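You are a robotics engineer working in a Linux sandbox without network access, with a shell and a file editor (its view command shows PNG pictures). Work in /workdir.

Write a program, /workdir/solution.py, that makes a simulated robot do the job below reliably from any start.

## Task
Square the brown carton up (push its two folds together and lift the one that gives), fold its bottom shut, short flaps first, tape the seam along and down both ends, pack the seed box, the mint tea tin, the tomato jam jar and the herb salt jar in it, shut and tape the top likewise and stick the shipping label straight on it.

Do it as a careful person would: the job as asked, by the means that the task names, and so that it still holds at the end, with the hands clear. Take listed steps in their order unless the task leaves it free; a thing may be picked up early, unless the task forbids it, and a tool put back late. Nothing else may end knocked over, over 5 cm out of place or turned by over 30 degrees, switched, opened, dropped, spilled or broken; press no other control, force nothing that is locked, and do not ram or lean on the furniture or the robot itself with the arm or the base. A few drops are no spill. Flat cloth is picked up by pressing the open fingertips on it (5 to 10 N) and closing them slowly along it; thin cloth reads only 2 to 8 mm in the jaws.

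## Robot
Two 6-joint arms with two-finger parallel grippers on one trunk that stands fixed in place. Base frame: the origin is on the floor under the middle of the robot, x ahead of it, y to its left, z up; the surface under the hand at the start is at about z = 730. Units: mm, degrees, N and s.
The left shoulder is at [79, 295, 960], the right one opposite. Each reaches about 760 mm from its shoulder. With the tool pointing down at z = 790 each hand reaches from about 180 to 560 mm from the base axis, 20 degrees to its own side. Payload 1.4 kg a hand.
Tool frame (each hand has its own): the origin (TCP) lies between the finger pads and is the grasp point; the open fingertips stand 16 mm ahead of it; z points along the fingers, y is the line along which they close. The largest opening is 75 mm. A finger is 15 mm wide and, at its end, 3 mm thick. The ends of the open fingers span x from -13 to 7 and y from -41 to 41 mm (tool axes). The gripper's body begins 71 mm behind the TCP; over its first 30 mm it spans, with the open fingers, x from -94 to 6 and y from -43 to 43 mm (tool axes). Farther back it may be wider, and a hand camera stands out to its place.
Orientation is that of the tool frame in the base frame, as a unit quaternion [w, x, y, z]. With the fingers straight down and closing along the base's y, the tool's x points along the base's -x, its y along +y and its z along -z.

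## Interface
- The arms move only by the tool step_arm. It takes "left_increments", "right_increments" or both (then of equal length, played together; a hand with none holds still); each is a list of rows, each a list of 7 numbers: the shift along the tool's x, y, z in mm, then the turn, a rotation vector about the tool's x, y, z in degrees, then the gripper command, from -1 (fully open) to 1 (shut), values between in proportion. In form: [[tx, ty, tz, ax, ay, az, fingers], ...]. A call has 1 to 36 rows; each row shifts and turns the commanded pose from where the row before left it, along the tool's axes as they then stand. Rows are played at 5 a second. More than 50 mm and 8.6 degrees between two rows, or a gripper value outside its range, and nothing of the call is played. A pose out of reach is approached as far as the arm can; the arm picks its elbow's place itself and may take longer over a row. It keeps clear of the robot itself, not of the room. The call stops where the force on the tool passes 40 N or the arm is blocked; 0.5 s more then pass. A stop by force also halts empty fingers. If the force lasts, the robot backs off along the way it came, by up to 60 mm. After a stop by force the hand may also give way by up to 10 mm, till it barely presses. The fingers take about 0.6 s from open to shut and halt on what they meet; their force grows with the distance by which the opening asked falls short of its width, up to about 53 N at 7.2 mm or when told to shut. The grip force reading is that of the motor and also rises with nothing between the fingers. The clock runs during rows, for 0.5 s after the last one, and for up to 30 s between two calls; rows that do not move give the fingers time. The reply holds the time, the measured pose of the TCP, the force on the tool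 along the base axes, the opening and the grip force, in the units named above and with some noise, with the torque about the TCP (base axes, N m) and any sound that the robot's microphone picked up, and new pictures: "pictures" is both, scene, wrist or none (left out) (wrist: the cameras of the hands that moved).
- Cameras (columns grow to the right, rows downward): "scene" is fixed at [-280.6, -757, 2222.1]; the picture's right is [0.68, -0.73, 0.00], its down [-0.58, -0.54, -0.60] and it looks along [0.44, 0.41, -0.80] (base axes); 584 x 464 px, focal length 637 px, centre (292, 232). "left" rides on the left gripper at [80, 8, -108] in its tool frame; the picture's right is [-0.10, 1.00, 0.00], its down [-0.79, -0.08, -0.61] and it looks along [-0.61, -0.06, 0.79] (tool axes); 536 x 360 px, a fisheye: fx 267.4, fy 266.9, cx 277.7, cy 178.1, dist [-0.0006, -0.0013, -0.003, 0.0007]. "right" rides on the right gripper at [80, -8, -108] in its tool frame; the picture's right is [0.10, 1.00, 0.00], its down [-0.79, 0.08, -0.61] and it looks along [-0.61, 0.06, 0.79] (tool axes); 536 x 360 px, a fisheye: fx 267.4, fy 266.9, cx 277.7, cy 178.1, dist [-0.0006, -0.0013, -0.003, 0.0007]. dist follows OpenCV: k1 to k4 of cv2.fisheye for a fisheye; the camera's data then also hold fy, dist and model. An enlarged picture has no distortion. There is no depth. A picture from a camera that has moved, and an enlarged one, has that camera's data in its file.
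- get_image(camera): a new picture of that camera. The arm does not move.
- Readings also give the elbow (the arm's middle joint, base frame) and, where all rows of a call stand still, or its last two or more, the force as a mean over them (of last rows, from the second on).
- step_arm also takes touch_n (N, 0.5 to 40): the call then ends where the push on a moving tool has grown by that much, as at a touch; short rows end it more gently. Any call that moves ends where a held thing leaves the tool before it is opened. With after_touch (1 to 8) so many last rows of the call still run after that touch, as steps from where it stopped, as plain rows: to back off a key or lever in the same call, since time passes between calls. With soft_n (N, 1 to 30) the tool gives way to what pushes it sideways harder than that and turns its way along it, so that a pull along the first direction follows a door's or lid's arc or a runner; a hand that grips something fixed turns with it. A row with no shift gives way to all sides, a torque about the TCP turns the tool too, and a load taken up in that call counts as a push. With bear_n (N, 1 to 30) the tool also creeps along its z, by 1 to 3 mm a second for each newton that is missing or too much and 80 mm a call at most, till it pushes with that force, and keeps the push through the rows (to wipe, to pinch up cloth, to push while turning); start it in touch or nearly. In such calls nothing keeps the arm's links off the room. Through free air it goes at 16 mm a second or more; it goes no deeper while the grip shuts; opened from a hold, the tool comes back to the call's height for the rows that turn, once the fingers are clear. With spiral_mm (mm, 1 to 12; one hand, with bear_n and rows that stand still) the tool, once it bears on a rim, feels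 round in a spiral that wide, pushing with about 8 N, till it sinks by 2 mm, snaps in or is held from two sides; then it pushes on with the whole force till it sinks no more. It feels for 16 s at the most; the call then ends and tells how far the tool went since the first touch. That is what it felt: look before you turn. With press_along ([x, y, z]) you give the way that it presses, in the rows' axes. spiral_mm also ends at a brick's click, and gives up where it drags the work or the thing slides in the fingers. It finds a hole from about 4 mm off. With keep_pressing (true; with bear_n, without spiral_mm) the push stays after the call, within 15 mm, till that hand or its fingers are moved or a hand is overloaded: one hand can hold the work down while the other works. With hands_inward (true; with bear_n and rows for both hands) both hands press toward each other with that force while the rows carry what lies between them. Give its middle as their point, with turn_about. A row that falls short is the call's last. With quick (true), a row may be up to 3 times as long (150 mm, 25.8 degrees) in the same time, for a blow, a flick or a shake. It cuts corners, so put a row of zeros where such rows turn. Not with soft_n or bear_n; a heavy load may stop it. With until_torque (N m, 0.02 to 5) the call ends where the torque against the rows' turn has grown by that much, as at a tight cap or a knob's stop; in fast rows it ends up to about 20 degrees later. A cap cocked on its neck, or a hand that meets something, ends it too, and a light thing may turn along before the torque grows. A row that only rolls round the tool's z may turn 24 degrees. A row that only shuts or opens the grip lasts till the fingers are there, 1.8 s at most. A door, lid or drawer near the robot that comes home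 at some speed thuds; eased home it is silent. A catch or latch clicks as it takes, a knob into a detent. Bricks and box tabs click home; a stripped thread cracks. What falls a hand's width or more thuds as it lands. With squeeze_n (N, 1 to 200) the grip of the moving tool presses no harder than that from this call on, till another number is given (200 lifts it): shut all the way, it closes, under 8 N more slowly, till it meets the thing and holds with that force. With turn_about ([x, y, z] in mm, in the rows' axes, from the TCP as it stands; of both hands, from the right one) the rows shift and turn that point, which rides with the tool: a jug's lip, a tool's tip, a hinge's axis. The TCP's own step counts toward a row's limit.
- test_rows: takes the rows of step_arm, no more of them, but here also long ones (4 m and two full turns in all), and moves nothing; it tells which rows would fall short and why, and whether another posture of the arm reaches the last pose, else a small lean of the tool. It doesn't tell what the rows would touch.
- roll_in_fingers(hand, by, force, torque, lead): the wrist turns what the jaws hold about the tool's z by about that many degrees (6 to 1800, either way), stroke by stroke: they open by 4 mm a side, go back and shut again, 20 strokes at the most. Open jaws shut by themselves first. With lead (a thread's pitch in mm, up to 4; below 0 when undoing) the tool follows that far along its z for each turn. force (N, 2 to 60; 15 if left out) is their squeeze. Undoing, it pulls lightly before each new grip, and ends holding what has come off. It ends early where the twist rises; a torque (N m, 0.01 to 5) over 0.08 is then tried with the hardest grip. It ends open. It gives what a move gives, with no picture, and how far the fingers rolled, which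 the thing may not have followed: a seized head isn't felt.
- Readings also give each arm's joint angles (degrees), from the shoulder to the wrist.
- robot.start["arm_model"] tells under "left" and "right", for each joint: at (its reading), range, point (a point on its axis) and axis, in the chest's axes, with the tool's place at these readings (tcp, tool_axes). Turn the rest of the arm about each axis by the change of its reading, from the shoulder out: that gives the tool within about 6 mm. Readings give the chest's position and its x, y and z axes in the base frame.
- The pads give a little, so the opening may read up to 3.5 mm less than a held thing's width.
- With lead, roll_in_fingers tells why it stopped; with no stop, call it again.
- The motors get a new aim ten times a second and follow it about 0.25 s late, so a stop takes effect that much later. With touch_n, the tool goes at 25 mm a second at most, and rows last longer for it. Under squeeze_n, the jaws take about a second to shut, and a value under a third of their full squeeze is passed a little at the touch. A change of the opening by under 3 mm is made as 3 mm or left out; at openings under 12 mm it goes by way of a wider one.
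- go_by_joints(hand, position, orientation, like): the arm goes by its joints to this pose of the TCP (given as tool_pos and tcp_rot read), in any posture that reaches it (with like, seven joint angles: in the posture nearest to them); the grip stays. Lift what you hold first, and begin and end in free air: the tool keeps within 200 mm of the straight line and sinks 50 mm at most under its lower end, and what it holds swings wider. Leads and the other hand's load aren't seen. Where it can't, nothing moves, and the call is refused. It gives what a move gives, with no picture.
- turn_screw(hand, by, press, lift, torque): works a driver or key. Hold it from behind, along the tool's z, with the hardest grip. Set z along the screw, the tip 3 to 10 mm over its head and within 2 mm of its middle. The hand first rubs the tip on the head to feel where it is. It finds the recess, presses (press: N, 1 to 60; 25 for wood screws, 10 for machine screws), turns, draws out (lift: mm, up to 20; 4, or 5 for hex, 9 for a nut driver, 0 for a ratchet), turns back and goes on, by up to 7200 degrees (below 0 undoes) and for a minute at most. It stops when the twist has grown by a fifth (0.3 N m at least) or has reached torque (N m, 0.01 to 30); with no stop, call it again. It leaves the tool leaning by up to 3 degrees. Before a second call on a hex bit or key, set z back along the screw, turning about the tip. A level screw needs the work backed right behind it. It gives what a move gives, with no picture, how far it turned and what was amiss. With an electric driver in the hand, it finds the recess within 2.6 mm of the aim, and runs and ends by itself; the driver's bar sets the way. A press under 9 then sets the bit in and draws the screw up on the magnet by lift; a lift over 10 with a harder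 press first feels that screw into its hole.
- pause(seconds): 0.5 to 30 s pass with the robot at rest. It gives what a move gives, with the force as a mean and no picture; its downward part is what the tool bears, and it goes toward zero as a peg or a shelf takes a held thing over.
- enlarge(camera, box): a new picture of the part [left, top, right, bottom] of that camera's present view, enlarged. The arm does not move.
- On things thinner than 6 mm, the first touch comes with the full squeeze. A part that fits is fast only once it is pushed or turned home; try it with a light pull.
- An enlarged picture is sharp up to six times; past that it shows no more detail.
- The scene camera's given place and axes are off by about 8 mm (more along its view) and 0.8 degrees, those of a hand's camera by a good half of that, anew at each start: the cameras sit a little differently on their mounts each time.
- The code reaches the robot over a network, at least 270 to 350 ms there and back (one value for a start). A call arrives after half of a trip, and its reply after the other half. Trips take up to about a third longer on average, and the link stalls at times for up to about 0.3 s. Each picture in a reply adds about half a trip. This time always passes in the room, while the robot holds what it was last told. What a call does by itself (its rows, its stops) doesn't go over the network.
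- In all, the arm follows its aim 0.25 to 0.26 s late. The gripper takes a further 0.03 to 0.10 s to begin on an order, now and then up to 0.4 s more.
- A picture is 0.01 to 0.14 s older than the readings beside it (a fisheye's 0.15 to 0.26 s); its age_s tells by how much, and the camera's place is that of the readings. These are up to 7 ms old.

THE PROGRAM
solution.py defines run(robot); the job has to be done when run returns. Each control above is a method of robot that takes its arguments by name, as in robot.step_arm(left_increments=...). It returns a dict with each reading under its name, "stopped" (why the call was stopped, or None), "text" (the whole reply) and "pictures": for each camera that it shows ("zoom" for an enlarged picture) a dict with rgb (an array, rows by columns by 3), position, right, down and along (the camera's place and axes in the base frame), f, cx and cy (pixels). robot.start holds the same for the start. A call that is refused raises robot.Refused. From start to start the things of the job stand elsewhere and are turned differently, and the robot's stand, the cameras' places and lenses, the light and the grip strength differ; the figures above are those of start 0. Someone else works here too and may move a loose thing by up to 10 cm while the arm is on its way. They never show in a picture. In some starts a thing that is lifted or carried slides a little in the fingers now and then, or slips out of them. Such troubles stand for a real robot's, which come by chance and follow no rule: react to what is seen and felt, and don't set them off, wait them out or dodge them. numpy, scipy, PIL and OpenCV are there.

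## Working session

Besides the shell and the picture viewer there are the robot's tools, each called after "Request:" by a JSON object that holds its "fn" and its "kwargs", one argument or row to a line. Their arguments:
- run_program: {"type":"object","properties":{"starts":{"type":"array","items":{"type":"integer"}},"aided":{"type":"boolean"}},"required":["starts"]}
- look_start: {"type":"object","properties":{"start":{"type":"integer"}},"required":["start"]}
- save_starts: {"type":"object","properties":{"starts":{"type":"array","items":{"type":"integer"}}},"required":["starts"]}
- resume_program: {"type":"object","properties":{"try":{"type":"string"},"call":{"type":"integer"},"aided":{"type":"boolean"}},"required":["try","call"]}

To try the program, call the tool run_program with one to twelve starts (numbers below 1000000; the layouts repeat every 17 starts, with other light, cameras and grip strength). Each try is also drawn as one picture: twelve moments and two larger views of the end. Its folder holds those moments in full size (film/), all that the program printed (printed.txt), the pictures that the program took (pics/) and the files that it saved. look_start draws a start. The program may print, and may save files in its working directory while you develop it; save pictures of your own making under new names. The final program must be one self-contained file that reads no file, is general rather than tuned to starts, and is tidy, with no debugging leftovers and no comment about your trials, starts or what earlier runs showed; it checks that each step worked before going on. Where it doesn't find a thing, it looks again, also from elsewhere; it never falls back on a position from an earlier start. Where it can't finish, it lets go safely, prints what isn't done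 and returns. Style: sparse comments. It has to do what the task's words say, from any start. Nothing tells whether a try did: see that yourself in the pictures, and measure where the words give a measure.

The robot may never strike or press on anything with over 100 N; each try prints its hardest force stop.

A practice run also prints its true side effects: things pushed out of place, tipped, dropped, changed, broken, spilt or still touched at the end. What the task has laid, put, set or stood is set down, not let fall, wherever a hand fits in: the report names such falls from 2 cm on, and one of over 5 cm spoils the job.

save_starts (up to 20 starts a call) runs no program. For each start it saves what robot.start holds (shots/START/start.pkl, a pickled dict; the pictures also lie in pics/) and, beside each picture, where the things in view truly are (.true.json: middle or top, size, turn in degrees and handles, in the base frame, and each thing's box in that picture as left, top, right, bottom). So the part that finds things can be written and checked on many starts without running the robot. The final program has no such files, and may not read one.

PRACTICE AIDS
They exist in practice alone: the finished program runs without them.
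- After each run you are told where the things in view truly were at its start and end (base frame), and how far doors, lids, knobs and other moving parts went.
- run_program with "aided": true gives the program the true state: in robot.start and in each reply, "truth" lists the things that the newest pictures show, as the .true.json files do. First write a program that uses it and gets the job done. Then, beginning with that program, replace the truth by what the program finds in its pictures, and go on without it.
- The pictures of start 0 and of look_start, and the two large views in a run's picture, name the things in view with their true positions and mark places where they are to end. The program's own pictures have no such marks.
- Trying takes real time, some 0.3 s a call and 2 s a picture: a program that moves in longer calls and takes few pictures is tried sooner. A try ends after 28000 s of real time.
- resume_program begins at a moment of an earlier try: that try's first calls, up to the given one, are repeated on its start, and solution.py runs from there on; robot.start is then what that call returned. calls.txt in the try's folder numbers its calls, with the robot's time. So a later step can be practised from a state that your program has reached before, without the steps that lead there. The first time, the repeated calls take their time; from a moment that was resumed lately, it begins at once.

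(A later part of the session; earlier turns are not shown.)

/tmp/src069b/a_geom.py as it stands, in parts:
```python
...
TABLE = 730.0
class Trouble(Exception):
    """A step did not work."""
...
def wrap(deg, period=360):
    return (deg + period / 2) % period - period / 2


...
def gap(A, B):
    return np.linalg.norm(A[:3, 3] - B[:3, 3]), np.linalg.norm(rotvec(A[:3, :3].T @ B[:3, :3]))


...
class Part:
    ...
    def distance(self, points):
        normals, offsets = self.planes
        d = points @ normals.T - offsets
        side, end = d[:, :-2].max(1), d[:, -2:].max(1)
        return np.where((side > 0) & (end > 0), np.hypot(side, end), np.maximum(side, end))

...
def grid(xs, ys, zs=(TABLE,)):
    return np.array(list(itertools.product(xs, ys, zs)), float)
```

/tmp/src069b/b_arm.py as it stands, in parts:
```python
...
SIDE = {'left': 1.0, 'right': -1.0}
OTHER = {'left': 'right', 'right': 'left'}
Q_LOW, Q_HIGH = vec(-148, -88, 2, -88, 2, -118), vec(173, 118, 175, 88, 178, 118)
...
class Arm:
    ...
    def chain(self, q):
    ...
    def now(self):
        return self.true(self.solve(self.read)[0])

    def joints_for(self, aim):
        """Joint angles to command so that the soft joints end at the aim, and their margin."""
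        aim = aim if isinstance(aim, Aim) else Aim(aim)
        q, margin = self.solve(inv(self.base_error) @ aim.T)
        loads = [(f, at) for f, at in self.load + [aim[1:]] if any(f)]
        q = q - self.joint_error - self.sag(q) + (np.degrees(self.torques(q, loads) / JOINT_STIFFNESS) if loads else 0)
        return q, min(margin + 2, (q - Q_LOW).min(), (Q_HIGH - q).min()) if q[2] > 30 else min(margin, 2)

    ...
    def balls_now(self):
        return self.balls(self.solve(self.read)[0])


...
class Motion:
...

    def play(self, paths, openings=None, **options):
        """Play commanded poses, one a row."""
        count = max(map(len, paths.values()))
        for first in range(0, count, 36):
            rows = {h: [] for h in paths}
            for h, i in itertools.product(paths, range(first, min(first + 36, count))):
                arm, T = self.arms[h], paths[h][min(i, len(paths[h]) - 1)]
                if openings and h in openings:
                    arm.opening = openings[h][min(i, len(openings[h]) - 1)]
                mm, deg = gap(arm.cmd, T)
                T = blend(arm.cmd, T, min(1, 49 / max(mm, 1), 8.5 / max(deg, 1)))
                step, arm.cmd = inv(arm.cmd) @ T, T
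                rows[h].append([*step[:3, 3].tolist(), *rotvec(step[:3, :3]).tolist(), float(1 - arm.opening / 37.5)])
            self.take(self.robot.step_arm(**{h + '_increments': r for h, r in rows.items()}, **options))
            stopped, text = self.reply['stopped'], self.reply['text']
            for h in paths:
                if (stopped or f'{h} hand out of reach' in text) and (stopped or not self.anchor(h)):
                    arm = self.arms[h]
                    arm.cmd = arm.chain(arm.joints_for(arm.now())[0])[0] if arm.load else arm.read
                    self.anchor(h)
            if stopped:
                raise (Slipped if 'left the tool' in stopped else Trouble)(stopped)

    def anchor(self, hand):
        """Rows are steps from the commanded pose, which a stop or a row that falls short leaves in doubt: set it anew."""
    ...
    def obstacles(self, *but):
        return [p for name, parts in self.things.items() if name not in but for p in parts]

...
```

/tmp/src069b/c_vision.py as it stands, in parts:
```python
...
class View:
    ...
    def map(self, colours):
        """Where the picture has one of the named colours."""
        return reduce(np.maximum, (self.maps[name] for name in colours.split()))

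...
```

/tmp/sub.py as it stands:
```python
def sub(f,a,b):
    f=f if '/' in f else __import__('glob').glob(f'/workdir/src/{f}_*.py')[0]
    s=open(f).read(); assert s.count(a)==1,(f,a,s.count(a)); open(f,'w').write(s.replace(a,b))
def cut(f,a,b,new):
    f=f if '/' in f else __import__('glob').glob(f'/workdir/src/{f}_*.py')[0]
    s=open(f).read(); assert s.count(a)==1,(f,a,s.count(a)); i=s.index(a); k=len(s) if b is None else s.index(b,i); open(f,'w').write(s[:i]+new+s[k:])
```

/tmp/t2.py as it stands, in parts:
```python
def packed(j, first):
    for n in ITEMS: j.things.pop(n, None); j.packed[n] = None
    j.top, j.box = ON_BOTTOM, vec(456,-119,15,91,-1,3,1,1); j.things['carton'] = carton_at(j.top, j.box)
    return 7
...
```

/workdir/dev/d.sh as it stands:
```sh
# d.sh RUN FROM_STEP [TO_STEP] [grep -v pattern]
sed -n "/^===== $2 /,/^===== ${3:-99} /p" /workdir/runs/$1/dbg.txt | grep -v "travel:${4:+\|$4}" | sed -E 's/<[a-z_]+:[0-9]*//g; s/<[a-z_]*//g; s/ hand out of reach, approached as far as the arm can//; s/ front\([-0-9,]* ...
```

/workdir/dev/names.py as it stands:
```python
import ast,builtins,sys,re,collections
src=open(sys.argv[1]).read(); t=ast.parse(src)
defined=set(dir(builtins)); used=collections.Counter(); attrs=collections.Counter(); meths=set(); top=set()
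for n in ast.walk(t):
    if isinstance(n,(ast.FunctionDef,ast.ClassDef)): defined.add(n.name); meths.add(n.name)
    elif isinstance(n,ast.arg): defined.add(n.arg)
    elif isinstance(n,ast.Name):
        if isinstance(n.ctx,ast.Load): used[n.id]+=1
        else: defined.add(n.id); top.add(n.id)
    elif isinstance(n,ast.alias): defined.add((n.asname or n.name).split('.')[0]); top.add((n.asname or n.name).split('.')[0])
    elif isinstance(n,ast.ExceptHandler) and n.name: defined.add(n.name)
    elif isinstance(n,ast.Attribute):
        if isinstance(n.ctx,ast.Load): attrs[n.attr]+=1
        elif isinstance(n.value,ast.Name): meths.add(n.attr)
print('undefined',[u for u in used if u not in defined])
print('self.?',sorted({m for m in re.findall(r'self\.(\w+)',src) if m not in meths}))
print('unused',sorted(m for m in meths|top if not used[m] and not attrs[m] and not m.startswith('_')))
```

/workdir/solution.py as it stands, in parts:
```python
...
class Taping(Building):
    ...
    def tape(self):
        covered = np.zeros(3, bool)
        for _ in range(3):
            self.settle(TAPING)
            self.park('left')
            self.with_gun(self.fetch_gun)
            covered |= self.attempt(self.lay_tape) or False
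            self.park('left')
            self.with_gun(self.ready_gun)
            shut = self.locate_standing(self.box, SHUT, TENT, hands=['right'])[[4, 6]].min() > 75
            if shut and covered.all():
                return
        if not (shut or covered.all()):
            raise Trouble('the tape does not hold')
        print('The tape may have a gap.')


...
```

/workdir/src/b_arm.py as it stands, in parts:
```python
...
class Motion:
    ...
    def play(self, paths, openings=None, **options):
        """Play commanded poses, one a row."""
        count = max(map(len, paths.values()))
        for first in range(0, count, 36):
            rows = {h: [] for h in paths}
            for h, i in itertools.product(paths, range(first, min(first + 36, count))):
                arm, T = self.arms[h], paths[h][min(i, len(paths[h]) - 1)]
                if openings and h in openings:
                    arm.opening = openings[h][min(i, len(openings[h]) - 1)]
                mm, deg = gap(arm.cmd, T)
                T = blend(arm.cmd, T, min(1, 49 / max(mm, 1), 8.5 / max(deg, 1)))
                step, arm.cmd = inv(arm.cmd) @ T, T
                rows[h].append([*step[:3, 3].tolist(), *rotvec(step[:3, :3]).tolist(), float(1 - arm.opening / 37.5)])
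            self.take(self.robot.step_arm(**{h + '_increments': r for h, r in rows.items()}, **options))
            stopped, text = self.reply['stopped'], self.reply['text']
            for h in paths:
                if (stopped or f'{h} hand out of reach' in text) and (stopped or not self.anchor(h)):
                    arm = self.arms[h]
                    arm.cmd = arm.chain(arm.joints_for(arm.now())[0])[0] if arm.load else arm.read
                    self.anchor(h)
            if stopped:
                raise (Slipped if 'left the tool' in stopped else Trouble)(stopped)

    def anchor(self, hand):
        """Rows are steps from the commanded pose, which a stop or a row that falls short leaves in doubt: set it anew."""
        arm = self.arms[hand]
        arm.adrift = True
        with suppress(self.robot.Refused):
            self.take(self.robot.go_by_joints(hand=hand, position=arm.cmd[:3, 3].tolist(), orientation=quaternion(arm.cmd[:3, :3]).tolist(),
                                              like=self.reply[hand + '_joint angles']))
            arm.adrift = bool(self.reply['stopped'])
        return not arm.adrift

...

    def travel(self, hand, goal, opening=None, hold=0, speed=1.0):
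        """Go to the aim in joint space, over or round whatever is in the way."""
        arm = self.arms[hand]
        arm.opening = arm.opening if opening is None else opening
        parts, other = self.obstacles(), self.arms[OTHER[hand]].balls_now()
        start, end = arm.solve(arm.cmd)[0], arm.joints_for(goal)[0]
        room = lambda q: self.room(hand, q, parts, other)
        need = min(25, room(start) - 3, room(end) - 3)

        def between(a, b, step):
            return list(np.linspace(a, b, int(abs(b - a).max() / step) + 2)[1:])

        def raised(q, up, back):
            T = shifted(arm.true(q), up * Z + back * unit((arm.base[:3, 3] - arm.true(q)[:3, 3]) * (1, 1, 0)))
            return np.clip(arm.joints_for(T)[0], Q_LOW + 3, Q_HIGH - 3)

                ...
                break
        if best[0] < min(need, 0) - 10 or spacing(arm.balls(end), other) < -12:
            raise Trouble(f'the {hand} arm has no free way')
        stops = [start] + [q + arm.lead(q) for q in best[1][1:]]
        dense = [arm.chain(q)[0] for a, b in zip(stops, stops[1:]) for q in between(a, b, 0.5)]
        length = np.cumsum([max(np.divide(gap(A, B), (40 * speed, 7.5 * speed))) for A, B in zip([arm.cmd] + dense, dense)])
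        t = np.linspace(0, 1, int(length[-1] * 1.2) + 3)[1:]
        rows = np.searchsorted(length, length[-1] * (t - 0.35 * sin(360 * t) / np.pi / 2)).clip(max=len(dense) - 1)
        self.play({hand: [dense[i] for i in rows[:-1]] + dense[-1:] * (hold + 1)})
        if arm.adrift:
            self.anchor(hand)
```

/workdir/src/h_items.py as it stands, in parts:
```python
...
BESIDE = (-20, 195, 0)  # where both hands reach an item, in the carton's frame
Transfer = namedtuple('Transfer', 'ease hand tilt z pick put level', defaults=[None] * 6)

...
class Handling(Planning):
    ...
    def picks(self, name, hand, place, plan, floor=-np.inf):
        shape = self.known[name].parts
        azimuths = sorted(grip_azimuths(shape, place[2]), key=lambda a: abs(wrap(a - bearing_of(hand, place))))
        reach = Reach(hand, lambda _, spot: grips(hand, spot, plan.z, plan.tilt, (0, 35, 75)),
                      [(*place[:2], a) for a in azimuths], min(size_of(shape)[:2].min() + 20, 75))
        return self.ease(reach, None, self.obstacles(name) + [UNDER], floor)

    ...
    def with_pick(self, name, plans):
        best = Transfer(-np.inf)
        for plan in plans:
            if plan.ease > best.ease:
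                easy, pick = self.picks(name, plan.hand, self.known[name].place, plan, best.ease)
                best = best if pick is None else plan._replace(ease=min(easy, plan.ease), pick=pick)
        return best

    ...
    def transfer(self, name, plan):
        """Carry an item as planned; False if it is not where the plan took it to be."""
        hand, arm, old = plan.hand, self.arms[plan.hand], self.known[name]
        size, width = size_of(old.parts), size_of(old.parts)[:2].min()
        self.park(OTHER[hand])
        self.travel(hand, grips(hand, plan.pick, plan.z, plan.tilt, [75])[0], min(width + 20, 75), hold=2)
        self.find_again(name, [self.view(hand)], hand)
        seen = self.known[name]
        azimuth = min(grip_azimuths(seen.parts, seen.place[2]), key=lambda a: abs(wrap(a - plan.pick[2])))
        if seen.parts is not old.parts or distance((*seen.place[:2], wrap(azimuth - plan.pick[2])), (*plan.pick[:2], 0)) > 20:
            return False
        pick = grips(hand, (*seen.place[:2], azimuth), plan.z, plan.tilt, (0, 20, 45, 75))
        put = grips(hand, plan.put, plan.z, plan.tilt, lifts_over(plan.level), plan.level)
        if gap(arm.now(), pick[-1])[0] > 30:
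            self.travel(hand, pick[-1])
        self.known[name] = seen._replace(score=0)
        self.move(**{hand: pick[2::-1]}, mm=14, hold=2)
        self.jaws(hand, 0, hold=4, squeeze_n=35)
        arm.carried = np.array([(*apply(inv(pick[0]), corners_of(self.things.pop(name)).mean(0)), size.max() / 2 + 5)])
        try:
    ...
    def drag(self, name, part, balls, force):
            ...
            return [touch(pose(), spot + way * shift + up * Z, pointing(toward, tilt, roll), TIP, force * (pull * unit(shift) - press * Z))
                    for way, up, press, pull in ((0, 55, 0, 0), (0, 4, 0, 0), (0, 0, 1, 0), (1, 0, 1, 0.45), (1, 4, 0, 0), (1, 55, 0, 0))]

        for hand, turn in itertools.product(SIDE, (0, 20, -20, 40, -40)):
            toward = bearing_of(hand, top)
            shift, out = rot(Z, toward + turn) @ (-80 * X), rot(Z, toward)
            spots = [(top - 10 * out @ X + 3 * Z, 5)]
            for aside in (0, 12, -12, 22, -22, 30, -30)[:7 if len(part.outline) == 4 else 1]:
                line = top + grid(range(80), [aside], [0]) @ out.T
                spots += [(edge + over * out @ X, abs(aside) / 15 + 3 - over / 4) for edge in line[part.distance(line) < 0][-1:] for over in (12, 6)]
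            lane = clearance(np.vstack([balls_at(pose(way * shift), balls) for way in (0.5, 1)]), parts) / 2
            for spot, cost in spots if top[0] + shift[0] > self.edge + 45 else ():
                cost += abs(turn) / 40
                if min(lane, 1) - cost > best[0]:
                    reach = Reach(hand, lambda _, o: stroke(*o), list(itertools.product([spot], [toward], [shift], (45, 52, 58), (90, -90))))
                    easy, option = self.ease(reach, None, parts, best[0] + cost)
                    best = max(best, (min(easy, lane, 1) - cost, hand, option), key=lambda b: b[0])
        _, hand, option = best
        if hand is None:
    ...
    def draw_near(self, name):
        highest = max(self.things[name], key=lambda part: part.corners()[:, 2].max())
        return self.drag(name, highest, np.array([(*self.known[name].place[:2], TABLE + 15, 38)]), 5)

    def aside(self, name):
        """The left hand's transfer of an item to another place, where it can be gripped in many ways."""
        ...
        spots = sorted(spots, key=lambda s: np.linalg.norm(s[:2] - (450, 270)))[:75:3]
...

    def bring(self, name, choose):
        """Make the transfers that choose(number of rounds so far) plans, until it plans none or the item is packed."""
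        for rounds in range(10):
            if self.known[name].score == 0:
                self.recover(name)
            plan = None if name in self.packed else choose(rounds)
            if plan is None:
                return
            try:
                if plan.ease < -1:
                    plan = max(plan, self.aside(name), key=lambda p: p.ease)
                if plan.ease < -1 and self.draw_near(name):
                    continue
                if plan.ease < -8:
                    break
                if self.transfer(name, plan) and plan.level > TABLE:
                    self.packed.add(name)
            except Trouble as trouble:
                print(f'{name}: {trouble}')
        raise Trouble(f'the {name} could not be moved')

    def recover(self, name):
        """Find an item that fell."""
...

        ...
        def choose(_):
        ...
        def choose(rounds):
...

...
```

```bash
cd /workdir && W=130 sh dev/d.sh 071_start59 8 9 '   fit\|^       \[\|option' | sed 's/dropping:2391//' | head -100
```

```text
===== 8 tape the top call 472
place_for (425,-150,31)
  476 t1447  L(479,-46,796) f(-3,2,0) w0 R(424,-291,801) f(4,-1,-1) w0 
  477 t1449  L(475,-57,802) f(-2,7,0) w0 R(424,-284,804) f(1,-7,-3) w0 
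  478 t1453  L(377,-44,802) f(-1,3,-2) w0 R(493,-248,804) f(1,-7,3) w0 
  479 t1455  L(357,-8,800) f(1,-2,-1) w0 R(511,-280,808) f(-4,1,1) w0 
BOX (434,-147,29,90,40,87,55,88) true (440,-152,782) yaw28 sq91 (90,38,90,51,90,88,90,88)
place_for (425,-150,31)
  486 t1476  L(390,-31,796) f(-2,2,1) w0 R(496,-251,801) f(3,-1,-1) w0 
  487 t1478  L(391,-37,800) f(-8,12,4) w0 R(495,-247,801) f(6,-9,-0) w0 
  488 t1480  L(381,-41,801) f(-1,5,-0) w0 R(494,-246,802) f(1,-6,1) w0 
  489 t1483  L(358,-8,799) f(-0,-2,-1) w0 R(512,-281,808) f(-4,2,2) w0 
BOX (429,-148,31,90,39,87,55,89) true (434,-154,782) yaw31 sq91 (90,37,90,51,90,88,90,88)
place_for (429,-148,31)
NOTE gun (487,-535,31) 0.59 (0,0,10) true (489,-541,759) 121
  497 t1504  R(455,-576,741) f(-0,0,1) w60 
  498 t1506  R(454,-576,740) f(0,-0,3) w22 
TAKE True (180,-0,-0) (0, array([[   0.8,   -0.5,    0. ,  488.5],
ANCHOR right True
!! stopped in row 6 (right hand): the held thing left the tool; the commanded pose is now the measured one
  500 t1510  R(462,-573,796) f(4,-2,-2) w0 
  501 t1511  R(462,-573,796) f(-0,0,-1) w22 
  502 t1514  R(460,-573,890) f(0,-0,-2) w22 
  503 t1516  R(459,-572,891) f(3,-3,-0) w60 
  504 t1516  R(460,-573,910) f(-1,0,-1) w60 
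NOTE gun (485,-540,31) 0.53 (0,0,10) true (487,-547,759) 121
NOTE gun (486,-541,32) 0.56 (0,0,10) true (487,-547,759) 121
  516 t1551  R(452,-582,741) f(-1,0,1) w60 
  517 t1555  R(452,-583,738) f(-2,2,0) w22 
TAKE True (180,-0,-0) (0, array([[   0.9,   -0.5,    0. ,  485.4],
  518 t1556  R(450,-585,786) f(0,0,-6) w22 
  522 t1575  L(408,-84,858) f(1,1,5) w74 
  523 t1578  L(413,-73,832) f(-7,4,27) w43 
  524 t1580  R(583,-372,926) f(1,-0,-3) w22 
  525 t1583  R(573,-353,928) f(4,-6,-5) w22 heard: rip
  526 t1586  R(565,-340,989) f(6,-7,-6) w22 
  527 t1588  R(558,-330,1004) f(6,-7,-7) w22 
  528 t1589  R(560,-330,1006) f(2,-5,-7) w22 
  529 t1591  R(559,-326,1013) f(3,-5,-4) w22 
  530 t1592  R(559,-327,1013) f(3,-4,-6) w22 
  531 t1593  R(557,-326,1013) f(1,-4,-5) w22 
  532 t1596  R(544,-312,1013) f(0,-0,0) w22 
  533 t1602  R(480,-213,1035) f(10,-8,-4) w22 
  534 t1604  L(408,-88,880) f(0,1,-2) w40 
  535 t1608  L(452,-46,874) f(-1,0,2) w0 
  536 t1610  L(449,-46,836) f(0,0,3) w0 
  537 t1612  L(453,-44,827) f(-1,4,15) w0 
  538 t1619  R(339,28,983) f(-1,-6,1) w22 
  539 t1622  R(319,67,977) f(2,-6,1) w22 
  540 t1623  R(316,72,977) f(1,-5,1) w22 
  541 t1625  R(313,77,977) f(1,-6,2) w22 
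  542 t1627  R(309,83,978) f(1,-5,-0) w22 
  543 t1628  R(306,89,978) f(1,-5,0) w22 
  544 t1630  R(304,93,978) f(1,-5,1) w22 
  545 t1632  R(301,98,978) f(2,-6,1) w22 
  546 t1633  R(297,104,978) f(2,-5,1) w22 
  547 t1635  R(294,109,979) f(1,-5,0) w22 
  548 t1638  R(321,63,966) f(1,2,-6) w22 heard: snap
  549 t1642  R(323,54,930) f(-3,-3,5) w22 
  550 t1647  R(325,46,921) f(2,-3,0) w22 
  551 t1650  R(340,26,943) f(0,2,-6) w22 
  552 t1652  R(350,9,950) f(1,2,-6) w22 
  553 t1655  R(361,-7,957) f(1,2,-6) w22 
  554 t1658  R(351,15,1070) f(-1,1,-6) w22 
  555 t1663  R(588,-385,1049) f(-4,2,-5) w22 L(453,-46,901) f(0,1,-2) w0 
TAPE (False, False, False)
ANCHOR right True
!! stopped in row 19 (right hand): the held thing left the tool; the commanded pose is now the measured one
  559 t1675  R(603,-479,952) f(0,-0,-1) w60 
  560 t1676  R(604,-478,972) f(-0,-0,-2) w60 
NOTE gun (634,-438,130) 0.48 (4,-9,0) true (632,-437,779) 219
NOTE gun (633,-436,130) 0.43 (4,-9,0) true (632,-437,779) 219
  571 t1707  R(685,-471,781) f(-5,1,6) w59 
  572 t1710  R(684,-469,770) f(0,-1,2) w22 
TAKE True (0,180,0) (0, array([[   0.8,   -0.5,    0. ,  488.5],
  573 t1713  R(684,-469,817) f(4,-3,-7) w22 
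  575 t1722  R(436,-588,752) f(-4,3,-4) w22 
  576 t1724  R(437,-588,743) f(-5,2,3) w22 
  577 t1725  R(436,-588,743) f(4,-3,10) w22 
  578 t1727  R(436,-588,740) f(-2,1,2) w55 
NOTE gun (488,-535,32) 1.00 (0,0,10) true (481,-547,759) 121
  579 t1729  R(438,-588,825) f(0,-1,-0) w55 
Traceback (most recent call last):
  File "solution.py", line 2361, in develop
    step()
    ~~~~^^
  File "solution.py", line 2134, in tape
    shut = self.locate_standing(self.box, SHUT, TENT, hands=['right'])[[4, 6]].min() > 75
           ~~~~~~~~~~~~~~~~~~~~^^^^^^^^^^^^^^^^^^^^^^^^^^^^^^^^^^^^^^^
  File "solution.py", line 1318, in locate_standing
    return self.locate(*((self.top, g) for g in guesses), hands=hands)
           ~~~~~~~~~~~^^^^^^^^^^^^^^^^^^^^^^^^^^^^^^^^^^^^^^^^^^^^^^^^
  File "solution.py", line 2305, in wrapped
    try: r = f(*a, **k)
             ~^^^^^^^^^
  File "solution.py", line 1312, in locate
    raise Trouble('the carton is not as it should be')
>.Trouble: the carton is not as it should be
```

```bash
cd /workdir && for d in runs/06[4-9]* runs/07*; do grep -H "^TRANSFER\|^DRAG" $d/dbg.txt 2>/dev/null; done | sed 's#runs/##; s#/dbg.txt:TRANSFER##' | awk '{for(i=1;i<=NF;i++) if($i ~ /^ease/){e=substr($i,5)+0; if(e<1.6) print}}' | cut -c1-110 | head -50; grep -h "^seed box:\|^mint\|^tomato\|^herb\|jar:\|tin:" runs/06[4-9]*/printed.txt runs/07*/printed.txt | cut -c1-80 | sort | uniq -c | head -20
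```

```text
069_start39 True seed box right ease-4.3 10 (386,79,376) (469,-139,-92,20)
069_start42 False tomato jam jar right ease0.1 -10 (350,22,105) (432,-260,95,8)
071_start59 True herb salt jar right ease0.2 10 (406,60,45) (483,-159,-74,6)
071_start62 True seed box left ease-0.8 35 (593,74,280) (418,12,6)
071_start67 True tomato jam jar right ease1.2 -18 (231,17,30) (426,-325,91,8)
      1 0:0 1:146 2:258 3:316 4:440 5:638 6:717 tomato jam jar: the jaws read 0.0 mm
      1 0:0 1:154 2:238 3:288 4:409 5:591 6:646 mint tea tin: the hand does not get down
      1 0:0 1:87 2:234 3:292 4:427 5:619 6:763 mint tea tin: stopped in row 1 (right han
      1 5:683 6:739 mint tea tin: the jaws read 0.0 mm
      1 5:784 6:923 herb salt jar: stopped in row 19 (right hand): the force on the tool
      1 herb salt jar: stopped in row 20 (right hand): the force on the tool passed its 
      1 inject item [1] 0:0 1:172 2:298 3:350 4:527 5:692 6:773 mint tea tin: test drop
      1 inject item [3] 0:0 1:188 2:300 3:354 4:483 5:670 6:722 mint tea tin: test drop
      1 mint tea tin: stopped in row 13 (right hand): the force on the tool passed its l
      4 seed box: the jaws read 0.0 mm
      1 tomato jam jar: the jaws read 0.0 mm
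```

```bash
cd /workdir && sed -n '/def park/,/def glance/p' src/e_look.py; cat /tmp/sub.py; cat dev/build.sh; grep -n "travel\|anchor\|'play'\|route" dev/wrap.py dev/off.py dev/dry*.py | cut -c1-200
```

```text
    def park(self, *hands, clear_of=None):
        """Take the hands back, if possible out of the scene camera's sight of the given points."""
        for h in hands:
            arm = self.arms[h]
            here = arm.solve(arm.cmd)[0]

            def cost(q):
                if clear_of is None:
                    return abs(q[0] + 12) if abs(here - q).max() > 3 else -1
                balls, rays = arm.balls(q), unit(clear_of - self.scene.T[:3, 3])
                miss = np.linalg.norm(np.cross(balls[:, None, :3] - self.scene.T[:3, 3], rays), axis=2) - balls[:, 3:]
                return (miss.min(0) < 15).mean() + abs(q[0] + 12) / 700

            q = min((vec(turn, -12, 100, 75, 90, 0) for turn in (-12, -35, -60, -85, -110)), key=cost)
            if abs(here - q).max() > 3:
                self.travel(h, arm.true(q), hold=2 * (clear_of is not None))

    def viewpoints(self, hand, points, distance):
        """Free postures from which the hand's camera sees some of the points, and which it sees."""
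        arm, blank, middle = self.arms[hand], self.blank[hand], points.mean(0)
        parts, other = self.obstacles(), self.arms[OTHER[hand]].balls_now()
        bearing = np.degrees(np.arctan2(*(middle - arm.base[:3, 3])[1::-1]))
        found = []
        for _ in range(1500):
            turn, tilt, roll, u, v, away = self.dice.uniform((-75, -15, -115, -0.5, -0.5, distance[0]), (75, 65, 115, 0.5, 0.1, distance[1]))
            T = pose(R=pointing(bearing + turn, tilt, roll))
            ray = (T @ arm.mount)[:3, :3] @ unit((u, v, 1))
            T = shifted(T, middle - ray * away - (T @ arm.mount)[:3, 3])
            q, margin = arm.joints_for(T)
            if ray[2] < -0.5 and margin > 6 and self.room(hand, q, parts, other) > 35:
                blank.T = T @ arm.mount
                found.append((q, in_sight(blank, points, parts)))
                if len(found) == 120:
                    break
        return found

    def look(self, hand, points, count=1, distance=(240, 380), variety=0.15):
        """Pictures of the points from several sides."""
        arm, options = self.arms[hand], self.viewpoints(hand, points, distance)
        here, chosen, wanted = arm.solve(arm.cmd)[0], [], np.ones(len(points))

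        def worth(option):
            q, sees = option
            new = min([np.linalg.norm(q - c) for c in chosen], default=0)
            return (sees * wanted).sum() / wanted.sum() + variety * new / 100 - 0.1 * np.linalg.norm(q - here) / 100 * (not chosen)

        for _ in range(min(count, len(options))):
            q, sees = max(options, key=worth)
            options = [o for o in options if o[0] is not q]
            chosen.append(q)
            wanted *= np.where(sees, 0.6, 1)
        views = []
        while chosen:
            here = chosen.pop(int(np.argmin([abs(q - here).max() for q in chosen])))
            self.travel(hand, arm.true(here), hold=2)
            views.append(self.view(hand))
        return views

    def note(self, name, seen):
        self.known[name], self.things[name] = seen, at(seen.parts)(seen.place)
        return frame(*seen.place)

    def vacant(self, spots, name, room=10):
        """Those of the spots that lie on the table and are not taken by another thing."""
        free = spots[:, 0] > self.edge
        for part in self.obstacles(name, 'beyond'):
            free &= part.distance(spots + 8 * Z) > room
        return spots[free]

    def search(self, name, views, spots, fallen=False):
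        spots = self.vacant(spots, name)
        if name == 'label':
            return find_label(views, spots)
        upright = GUN if name == 'gun' else ITEMS[name]
        shapes = [(upright, {'gun': range(0, 360, 15), SEED: range(0, 180, 20), TIN: range(0, 90, 22)}.get(name, [0]))]
        shapes += [(resting(upright, R), range(0, 360, 18)) for R in FALLEN[name] if fallen]
        found = [examine(parts, place, views, 1 + fallen) for parts, yaws in shapes for place in likely_places(parts, views, spots, yaws, 4)]
        return max(found, key=lambda seen: seen.score, default=NOTHING)

    def whole_table(self):
        return grid(np.arange(self.edge + 15, self.edge + 480, 14), np.arange(-760, 480, 14))

    def seek(self, name, views=(), fallen=False):
        """Find a thing anywhere on the table, with more pictures if need be."""
        views, strips = list(views), [('left', 330), ('left', 60), ('right', -200), ('right', -520)]
        expected = self.known[name].place[1] if name in self.known else -520 if name == 'gun' else 200
        strips = sorted(strips, key=lambda s: abs(s[1] - expected))
        best = self.search(name, views, self.whole_table(), fallen) if views else NOTHING
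        for hand, y in strips:
            if best.score > 0.42:
                break
            self.park(OTHER[hand])
            views += self.look(hand, grid(self.edge + np.arange(40, 440, 60), y + np.arange(-150, 151, 60)), 2, (280, 420))
            best = self.search(name, views, self.whole_table(), fallen)
        if best.score < 0.3:
            raise Trouble(f'the {name} is nowhere to be seen')
        return self.note(name, best)

    def survey(self):
        """Find the flat carton, calibrate the arms and the scene camera on it and find what stands around it."""
        first = [self.view(c, p) for c, p in self.robot.start['pictures'].items()]
        spots = grid(range(200, 620, 15), range(-360, 100, 15))
        for _ in range(3):
            guess = likely_places(FLAT, first, spots, range(-48, 49, 8))[0]
            self.things = {'all': [block((130, 1200), (-900, 900), (TABLE, 825)), block((guess[0] + 230, 1200), (-900, 200), (TABLE, 1100))]}
            rim = apply(frame(*guess), [p for p in grid(np.linspace(-130, 130, 5), np.linspace(-275, 115, 7), [15]) if max(abs(p[0]) / 130, abs(p[1] + 80) / 195) == 1])
            views = []
            for hand, ys, count in (('right', -np.arange(300, 560, 50), 1), ('left', np.arange(130, 500, 50), 2)):
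                self.park(OTHER[hand], clear_of=rim)
                views += self.look(hand, rim, 6, (250, 400), 0.5)
                views += self.look(hand, grid(guess[0] + np.arange(-150, 220, 50), guess[1] + ys), count, (280, 420))
            self.park('left', clear_of=rim)
            first = [self.view('scene')]
            flat = calibrate([self.left, self.right], views, at(FLAT), likely_places(FLAT, views, spots, range(-48, 49, 8))[0])
            if flat.quality > 0.55:
                return self.take_stock(flat.values, views, first[0])
        raise Trouble('the flat carton is nowhere to be seen')

    def take_stock(self, place, views, scene):
        self.things = {}
        C = self.note('carton', Seen(FLAT, place, 1))
        xs = np.arange(100, 450, 5)
        strip = grid(xs, range(-500, 300, 20))
        bare = np.where(np.min([p.distance(strip) for p in self.things['carton']], 0) > 25, share(views, 'plain', strip), np.nan)
        bare = np.ma.masked_invalid(bare.reshape(len(xs), -1)).mean(1).filled(0.45)
        self.edge = max(xs[np.cumsum(0.45 - bare).argmax()] + 3, 130)
        self.things['beyond'] = beyond(self.edge)
        spots = grid(self.edge + np.arange(48, 340, 16), np.arange(-100, 400, 16))
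        ring = 48 * np.array([(cos(a), sin(a), 0) for a in range(0, 360, 45)])
        self.ground = spots[(np.nan_to_num(share(views, 'plain', spots[:, None] + ring)).min(1) > 0.45) | (spots[:, 1] < 220)]
        for name in ('gun', 'label', *ITEMS):
            self.seek(name, views)
        parts = [p for name in ('carton', 'gun', *ITEMS) for p in self.things[name]]
        moved = lambda v: C @ pose(v[:3], spin(v[3:])) @ inv(C)
        error = fit(lambda v: placed(parts, moved(v)), np.zeros(6), [scene], (15, 15, 12, 0.8, 0.8, 2), (45, 20, 10, 5), 6)
        self.correction = inv(moved(error.values))
        self.scene.T = self.correction @ self.scene.T


def sub(f,a,b):
    f=f if '/' in f else __import__('glob').glob(f'/workdir/src/{f}_*.py')[0]
    s=open(f).read(); assert s.count(a)==1,(f,a,s.count(a)); open(f,'w').write(s.replace(a,b))
def cut(f,a,b,new):
    f=f if '/' in f else __import__('glob').glob(f'/workdir/src/{f}_*.py')[0]
    s=open(f).read(); assert s.count(a)==1,(f,a,s.count(a)); i=s.index(a); k=len(s) if b is None else s.index(b,i); open(f,'w').write(s[:i]+new+s[k:])
# build.sh [extra.py]: development build; 'final' builds the clean program
cd /workdir
if [ "$1" = final ]; then cat src/*.py > solution.py; else cat src/*.py dev/wrap.py $1 > solution.py; fi
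python3 -m pyflakes solution.py 2>/dev/null | grep -v "redefinition\|imported but" ; python3 -c "import ast;ast.parse(open('solution.py').read())"
dev/wrap.py:52:        return '<'.join(f'{f.name}:{f.lineno}' for f in traceback.extract_stack()[::-1] if f.filename.endswith('solution.py') and f.name not in ('play', 'move', 'both', 'where', 'wrappe
dev/wrap.py:58:                if name == 'play': dbg('!!', t); after_play(None, a, k)
dev/wrap.py:72:    hook('play', after_play); hook('note', after_note); hook('anchor', lambda r, a, k: dbg('ANCHOR', a[0], r)); hook('lay_tape', lambda r, a, k: dbg('TAPE', r))
dev/wrap.py:102:            a.opening = 75 if j.width(h) > 70 else j.width(h); a.cmd = a.read; j.anchor(h)
dev/dryrun.py:6:def where(): return next(f'{f.name}:{f.lineno}' for f in traceback.extract_stack()[::-1] if f.filename=='<string>' and f.name not in ('play','move','both','jaws','<lambda>','approach',
```

```bash
cd /workdir && rm -rf /tmp/src071 && cp -r src /tmp/src071 && cat > /tmp/e.py <<'E'
exec(open('/tmp/sub.py').read())
cut('b',"            stopped, text = self.reply['stopped'], self.reply['text']","    def anchor(self",'''            stopped = self.reply['stopped']
            if stopped or 'hand out of reach' in self.reply['text'] and not all([self.anchor(h) for h in paths]):
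                self.hold_still(SIDE if stopped else paths)
                if stopped:
                    raise (Slipped if 'left the tool' in stopped else Trouble)(stopped)
                return

    def hold_still(self, hands):
        for arm in map(self.arms.get, hands):
            arm.cmd = arm.chain(arm.joints_for(arm.now())[0])[0] if arm.load else arm.read
        for h in hands:
            self.anchor(h)

''')
sub('b','''    def travel(self, hand, goal, opening=None, hold=0, speed=1.0):
        """Go to the aim in joint space, over or round whatever is in the way."""
        arm = self.arms[hand]
        arm.opening = arm.opening if opening is None else opening
        parts, other = self.obstacles(), self.arms[OTHER[hand]].balls_now()
''','''    def route(self, hand, goal, speed):
        """Poses, one a row, that lead to the aim in joint space, over or round whatever is in the way."""
        arm, parts, other = self.arms[hand], self.obstacles(), self.arms[OTHER[hand]].balls_now()
''')
sub('b',"return np.clip(arm.joints_for(T)[0], Q_LOW + 3, Q_HIGH - 3)","return np.clip(arm.joints_for(T)[0], Q_LOW + (3, 3, 26, 5, 3, 3), Q_HIGH - 4)")
cut('b',"        self.play({hand: [dense[i] for i in rows[:-1]]",None,'''        return [dense[i] for i in rows[:-1]] + dense[-1:]

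    def travel(self, hand, goal, opening=None, hold=0, speed=1.0):
        arm = self.arms[hand]
        arm.opening = arm.opening if opening is None else opening
        for near_enough in (25, 25, 60):
            path = self.route(hand, goal, speed)
            self.play({hand: path + path[-1:] * hold})
            if max(np.divide(gap(arm.cmd, path[-1]), (1, 0.5))) < near_enough:
                break
        else:
            raise Trouble(f'the {hand} arm does not get there')
        if arm.adrift or hold > 1 and gap(arm.cmd, arm.read)[0] > 11 + 6 * len(arm.load):
            self.anchor(hand)


''')
# items
sub('h',"'ease hand tilt z pick put level', defaults=[None] * 6)","'ease hand tilt z pick put level pick_ease', defaults=[None] * 7)")
sub('h',"plan._replace(ease=min(easy, plan.ease), pick=pick)","plan._replace(ease=min(easy, plan.ease), pick=pick, pick_ease=easy)")
sub('h','''        if seen.parts is not old.parts or distance((*seen.place[:2], wrap(azimuth - plan.pick[2])), (*plan.pick[:2], 0)) > 20:
            return False
''','''        moved = distance((*seen.place[:2], wrap(azimuth - plan.pick[2])), (*plan.pick[:2], 0))
        if seen.parts is not old.parts or moved > 20 or self.picks(name, hand, seen.place, plan)[0] < min(plan.ease, 1) - 1.5:
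            return False
''')
sub('h','''                line = top + grid(range(80), [aside], [0]) @ out.T
                spots += [(edge + over * out @ X, abs(aside) / 15 + 3 - over / 4) for edge in line[part.distance(line) < 0][-1:] for over in (12, 6)]
''','''                under = grid(range(80), (aside - 8, aside, aside + 8), [0])
                under = under[part.distance(top + under @ out.T) < 0]
                if aside in under[:, 1]:
                    spots += [(top + out @ (under[:, 0].max() + over, aside, 3 - 0.4 * over), abs(aside) / 15 + 3 - over / 4) for over in (12, 6)]
''')
cut('h',"        for rounds in range(10):\n            if self.known[name].score == 0:","        raise Trouble(f'the {name} could not be moved')",'''        wanted = 1
        awkward = lambda plan: plan.ease < -1 or plan.pick_ease < wanted
        for rounds in range(14):
            if self.known[name].score == 0:
                self.recover(name)
            plan = None if name in self.packed else choose(rounds)
            if plan is None:
                return
            try:
                if awkward(plan):
                    plan = max(plan, self.aside(name), key=lambda p: p.ease)
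                if awkward(plan) and self.draw_near(name):
                    wanted -= 0.5
                elif plan.ease < -8:
                    break
                elif self.transfer(name, plan) and plan.level > TABLE:
                    self.packed.add(name)
            except Trouble as trouble:
                print(f'{name}: {trouble}')
                wanted = np.clip(plan.ease + 1, wanted, 2)
''')
E
python3 /tmp/e.py && sed -n 40,125p dev/wrap.py | cut -c1-260; cat dev/dr.sh; grep -n "def grid" -A4 src/a_geom.py
```

```text
    j.scene.T = d.pop('_scene'); j.__dict__.update(d)
    for n, s in j.known.items():
        ref = {'gun': GUN, **ITEMS}.get(n)
        if ref and np.allclose(s.parts[0].T, ref[0].T): j.known[n] = s._replace(parts=ref)
    if hasattr(j, 'grip') and np.allclose(j.grip, GUN_GRIP): j.grip = GUN_GRIP
def carton_truth(T):
    try:
        f, b, l = (T['brown carton' + n] for n in ('', ' back wall', ' left wall'))
        return I((vec(*f['centre']) + b['centre']) / 2) + ' front' + I(f['centre']) + ' yaw%.0f sq%.0f ' % (f['yaw'] + 90, l['now']) + I([t['now'] for n, t in sorted(T.items()) if 'flap' in n])
    except Exception as e: return ''
def instrument(j, g, shots=()):
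    def where():
        return '<'.join(f'{f.name}:{f.lineno}' for f in traceback.extract_stack()[::-1] if f.filename.endswith('solution.py') and f.name not in ('play', 'move', 'both', 'where', 'wrapped', 'jaws', 'run', 'develop', '<lambda>', 'after_play', 'steps'))[:60]
    def hook(name, after):
        f = getattr(j, name)
        def wrapped(*a, **k):
            try: r = f(*a, **k)
            except Trouble as t:
                if name == 'play': dbg('!!', t); after_play(None, a, k)
                raise
            after(r, a, k); return r
        setattr(j, name, wrapped)
    def after_play(r, a, k):
        w = where(); t = j.reply['text']; extra = ' '.join(l[:90] for l in t.splitlines() if 'heard' in l or 'short by' in l)
        dbg(f'  {len(g.L)} t{g.clock:.0f} {w}', *[f'{h[0].upper()}{I(j.tip(h))} f{I(j.force(h))} w{j.width(h):.0f}' for h in a[0]], extra)
        if w.startswith('lay_tape') and 'right' in a[0]:
            dbg('        roller', I(apply(inv(j.crease_frame()), j.tip('right', apply(inv(j.grip), ROLLER))) - CARD * Z))
        if any(w.startswith(s + ':') for s in shots) and 'carton' in j.things:
            j.overview(corners_of(j.things['carton'])); dbg('      pic', len(g.L), carton_truth(g.truth))
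    def after_note(r, a, k):
        t = g.truth.get({'gun': 'red tape gun', 'label': 'shipping label', 'carton': 'brown carton'}.get(a[0], a[0]))
        dbg('NOTE', a[0], I(a[1].place), '%.2f' % a[1].score, I(a[1].parts[0].T[2, :3] * 10), t and f"true {I(t['centre'])} {t['yaw'] + 90:.0f}")
    hook('play', after_play); hook('note', after_note); hook('anchor', lambda r, a, k: dbg('ANCHOR', a[0], r)); hook('lay_tape', lambda r, a, k: dbg('TAPE', r))
    hook('locate', lambda r, a, k: dbg('BOX', I(r), 'true', carton_truth(g.truth)))
    hook('place_for', lambda r, a, k: dbg('place_for', I(r)) if 'work_room' not in where() else 0)
    hook('take_gun', lambda r, a, k: dbg('TAKE', r, I(rotvec(a[0][:3, :3])), a[1:]))
    hook('option', lambda r, a, k: dbg('option', a[0].hand, r))
    hook('take_stock', lambda r, a, k: dbg('STOCK edge', j.edge, r))
    hook('transfer', lambda r, a, k: dbg('TRANSFER', r, a[0], a[1].hand, 'ease%.1f' % a[1].ease, a[1].tilt, I(a[1].pick), I(a[1].put)))
    def after_tape(r, a, k):
        if 'ends' in shots:
            for h in SIDE:
                end(h, (-70, 0))
    def end(h, zs):
        j.park(OTHER[h]); j.look(h, apply(j.crease_frame(), grid((-30, 30), [126 * SIDE[h]], zs)), 1, (230, 380)); dbg('      pic', len(g.L), 'end', h)
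    hook('stick_label', after_tape)
    global fit, calibrate
    fit0, cal0 = fit, calibrate
    def fit(*a, **k):
        r = fit0(*a, **k)
        if 'locate' in where()[:24]: dbg('    fit', I(r.values), 'q%.2f n%d' % (r.quality, r.points), r.doubt, len(a[2]))
        return r
    def calibrate(*a):
        r = cal0(*a); dbg('CAL', r[:3], *[x.errors for x in a[0]]); return r
def develop(robot, FROM=None, stop=None, shots=(), steps=None, patch=None):
    g = Log(robot); snaps, first, t0 = [], 0, time.time()
    if FROM:
        start0 = pickle.load(open(f'/workdir/runs/{FROM}/start.pkl', 'rb')); real = g.start; g.start = start0; j = Job(g)
        old = pickle.load(open(f'/workdir/runs/{FROM}/snaps.pkl', 'rb'))
        first, _, _, b = min(old, key=lambda s: abs(s[2] - real['clock'])); restore(j, b); j.take(real)
        if patch: first = patch(j, first)
        for h, a in j.arms.items():
            a.opening = 75 if j.width(h) > 70 else j.width(h); a.cmd = a.read; j.anchor(h)
    else:
        j = Job(g); start0 = robot.start
    pickle.dump(start0, open('start.pkl', 'wb'))
    instrument(j, g, shots)
    try:
        for k, (what, step) in list(enumerate(steps(j) if steps else j.steps()))[first:stop]:
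            call = max([i + 1 for i, c in enumerate(g.L) if c[0] == 'step_arm'], default=0)
            snaps.append((k, call, j.reply['clock'], state_of(j))); dbg('=====', k, what, 'call', call)
            print(f'{k}:{g.clock:.0f}', end=' '); pickle.dump(snaps, open('snaps.pkl', 'wb')); pickle.dump((g.start, g.L), open('log.pkl', 'wb'))
            step()
        snaps.append((k + 1, len(g.L), j.reply['clock'], state_of(j))); print('END')
    except Exception:
        dbg(traceback.format_exc()); print(traceback.format_exc()[-420:])
    try:
        j.let_go()
    finally:
        pickle.dump(snaps, open('snaps.pkl', 'wb')); pickle.dump((g.start, g.L), open('log.pkl', 'wb')); print(f't{g.clock:.0f} real {time.time() - t0:.0f} cpu {time.process_time():.0f}')
def load_log(run):
    start, L = pickle.load(open(f'/workdir/runs/{run}/log.pkl', 'rb'))
    for _, _, r in L:
        for p in (r.get('pictures') or {}).values():
            if isinstance(p['rgb'], bytes): p['rgb'] = cv2.imdecode(np.frombuffer(p['rgb'], np.uint8), 1)
    return L
# dr.sh N..: dry runs, two at a time, without the expected item contacts
cd /workdir; echo $@ | tr ' ' '\n' | OMP_NUM_THREADS=1 xargs -P2 -I{} sh -c 'python3 dev/dryrun.py {} > /tmp/dr{}.txt 2>&1'
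for s in $@; do cat /tmp/dr$s.txt; done | sed -E 's/(transfer|let_loose|set_down):[0-9]+\/[lr](toma|seed|mint|herb|table)-[0-9]+ ?//g; s/[a-z_]+:[0-9]+\/([lr]jump-[0-9]+|[lr]reach-0|rcart-[0-9]) ?//g; s/take_gun:[0-9]+\/rgun-1[0-9] ?//; s/take_label:[0-9]+\/llabe-[0-6] ?//g'
166:def grid(xs, ys, zs=(TABLE,)):
167-    return np.array(list(itertools.product(xs, ys, zs)), float)
168-
169-
```

```bash
cd /workdir && cat > /tmp/e.py <<'E'
exec(open('/tmp/sub.py').read())
sub('b','''    def play(self, paths, openings=None, **options):
        """Play commanded poses, one a row."""''','''    def play(self, paths, openings=None, insist=True, **options):
        """Play commanded poses, one a row; where one is out of reach, either stay there or go on by the joints."""''')
sub('b',"and not all([self.anchor(h) for h in paths]):","and not (insist and all([self.anchor(h) for h in paths])):")
sub('b','''        for near_enough in (25, 25, 60):
            path = self.route(hand, goal, speed)
            self.play({hand: path + path[-1:] * hold})
            if max(np.divide(gap(arm.cmd, path[-1]), (1, 0.5))) < near_enough:
''','''        for insist in (False, False, True):
            path = self.route(hand, goal, speed)
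            self.play({hand: path + path[-1:] * hold}, insist=insist)
            if max(np.divide(gap(arm.cmd, path[-1]), (60, 30) if insist else (12, 6))) < 1:
''')
E
python3 /tmp/e.py && sed -n '/def play/,/def tip/p' src/b_arm.py && time sh dev/dr.sh 2 8 | cut -c1-400
```

```text
    def play(self, paths, openings=None, insist=True, **options):
        """Play commanded poses, one a row; where one is out of reach, either stay there or go on by the joints."""
        count = max(map(len, paths.values()))
        for first in range(0, count, 36):
            rows = {h: [] for h in paths}
            for h, i in itertools.product(paths, range(first, min(first + 36, count))):
                arm, T = self.arms[h], paths[h][min(i, len(paths[h]) - 1)]
                if openings and h in openings:
                    arm.opening = openings[h][min(i, len(openings[h]) - 1)]
                mm, deg = gap(arm.cmd, T)
                T = blend(arm.cmd, T, min(1, 49 / max(mm, 1), 8.5 / max(deg, 1)))
                step, arm.cmd = inv(arm.cmd) @ T, T
                rows[h].append([*step[:3, 3].tolist(), *rotvec(step[:3, :3]).tolist(), float(1 - arm.opening / 37.5)])
            self.take(self.robot.step_arm(**{h + '_increments': r for h, r in rows.items()}, **options))
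            stopped = self.reply['stopped']
            if stopped or 'hand out of reach' in self.reply['text'] and not (insist and all([self.anchor(h) for h in paths])):
                self.hold_still(SIDE if stopped else paths)
                if stopped:
                    raise (Slipped if 'left the tool' in stopped else Trouble)(stopped)
                return

    def hold_still(self, hands):
        for arm in map(self.arms.get, hands):
            arm.cmd = arm.chain(arm.joints_for(arm.now())[0])[0] if arm.load else arm.read
        for h in hands:
            self.anchor(h)

    def anchor(self, hand):
        """Rows are steps from the commanded pose, which a stop or a row that falls short leaves in doubt: set it anew."""
        arm = self.arms[hand]
        arm.adrift = True
        with suppress(self.robot.Refused):
            self.take(self.robot.go_by_joints(hand=hand, position=arm.cmd[:3, 3].tolist(), orientation=quaternion(arm.cmd[:3, :3]).tolist(),
                                              like=self.reply[hand + '_joint angles']))
            arm.adrift = bool(self.reply['stopped'])
        return not arm.adrift

    def tip(self, hand, point=TIP):
2 clock 1424 cpu 117 translmi translto |0 slide |1 |2 true_ |3 settl(470,-195,36) shift |4 settl(485,-195,16) |5 settl(470,-165,16) settl(470,-165,8) draw_ draw_ translse transrse translmi transrmi translto transrto translhe transrhe |6 settl(485,-165,0) |7 settl(470,-135,36) |8 shift |9 settl(485,-135,30) |10
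    drag_flat:1685/ltable-12 drag:1522/lseed-18 drag:1523/lseed-20 lay_tape:2126/arms-3 
8 clock 1318 cpu 97 translse translto |0 |1 |2 true_ |3 settl(425,-150,36) shift |4 settl(425,-150,16) |5 settl(425,-150,8) translse transrse translmi transrmi translto transrto translhe transrhe |6 settl(440,-195,-8) |7 settl(425,-150,31) |8 shift |9 |10
    transfer:1455/llabe-3 set_down:1472/llabe-1 lay_tape:2126/arms-2 
real	1m58.593s
user	3m33.279s
sys	0m0.235s
```

```bash
cd /workdir && python3 - <<'E'
exec(open('/tmp/sub.py').read())
sub('j',"        covered = np.zeros(3, bool)\n        for _ in range(3):","        covered = np.zeros(3, bool)\n        for _ in range(4):")
E
sh dev/build.sh final && python3 dev/names.py solution.py; cat /tmp/t.py; sh dev/build.sh /tmp/t.py; tail -3 solution.py
```

```text
undefined []
self.? []
unused ['run']
def run(robot): develop(robot, shots=('ends',))
            if isinstance(p['rgb'], bytes): p['rgb'] = cv2.imdecode(np.frombuffer(p['rgb'], np.uint8), 1)
    return L
def run(robot): develop(robot, shots=('ends',))
```

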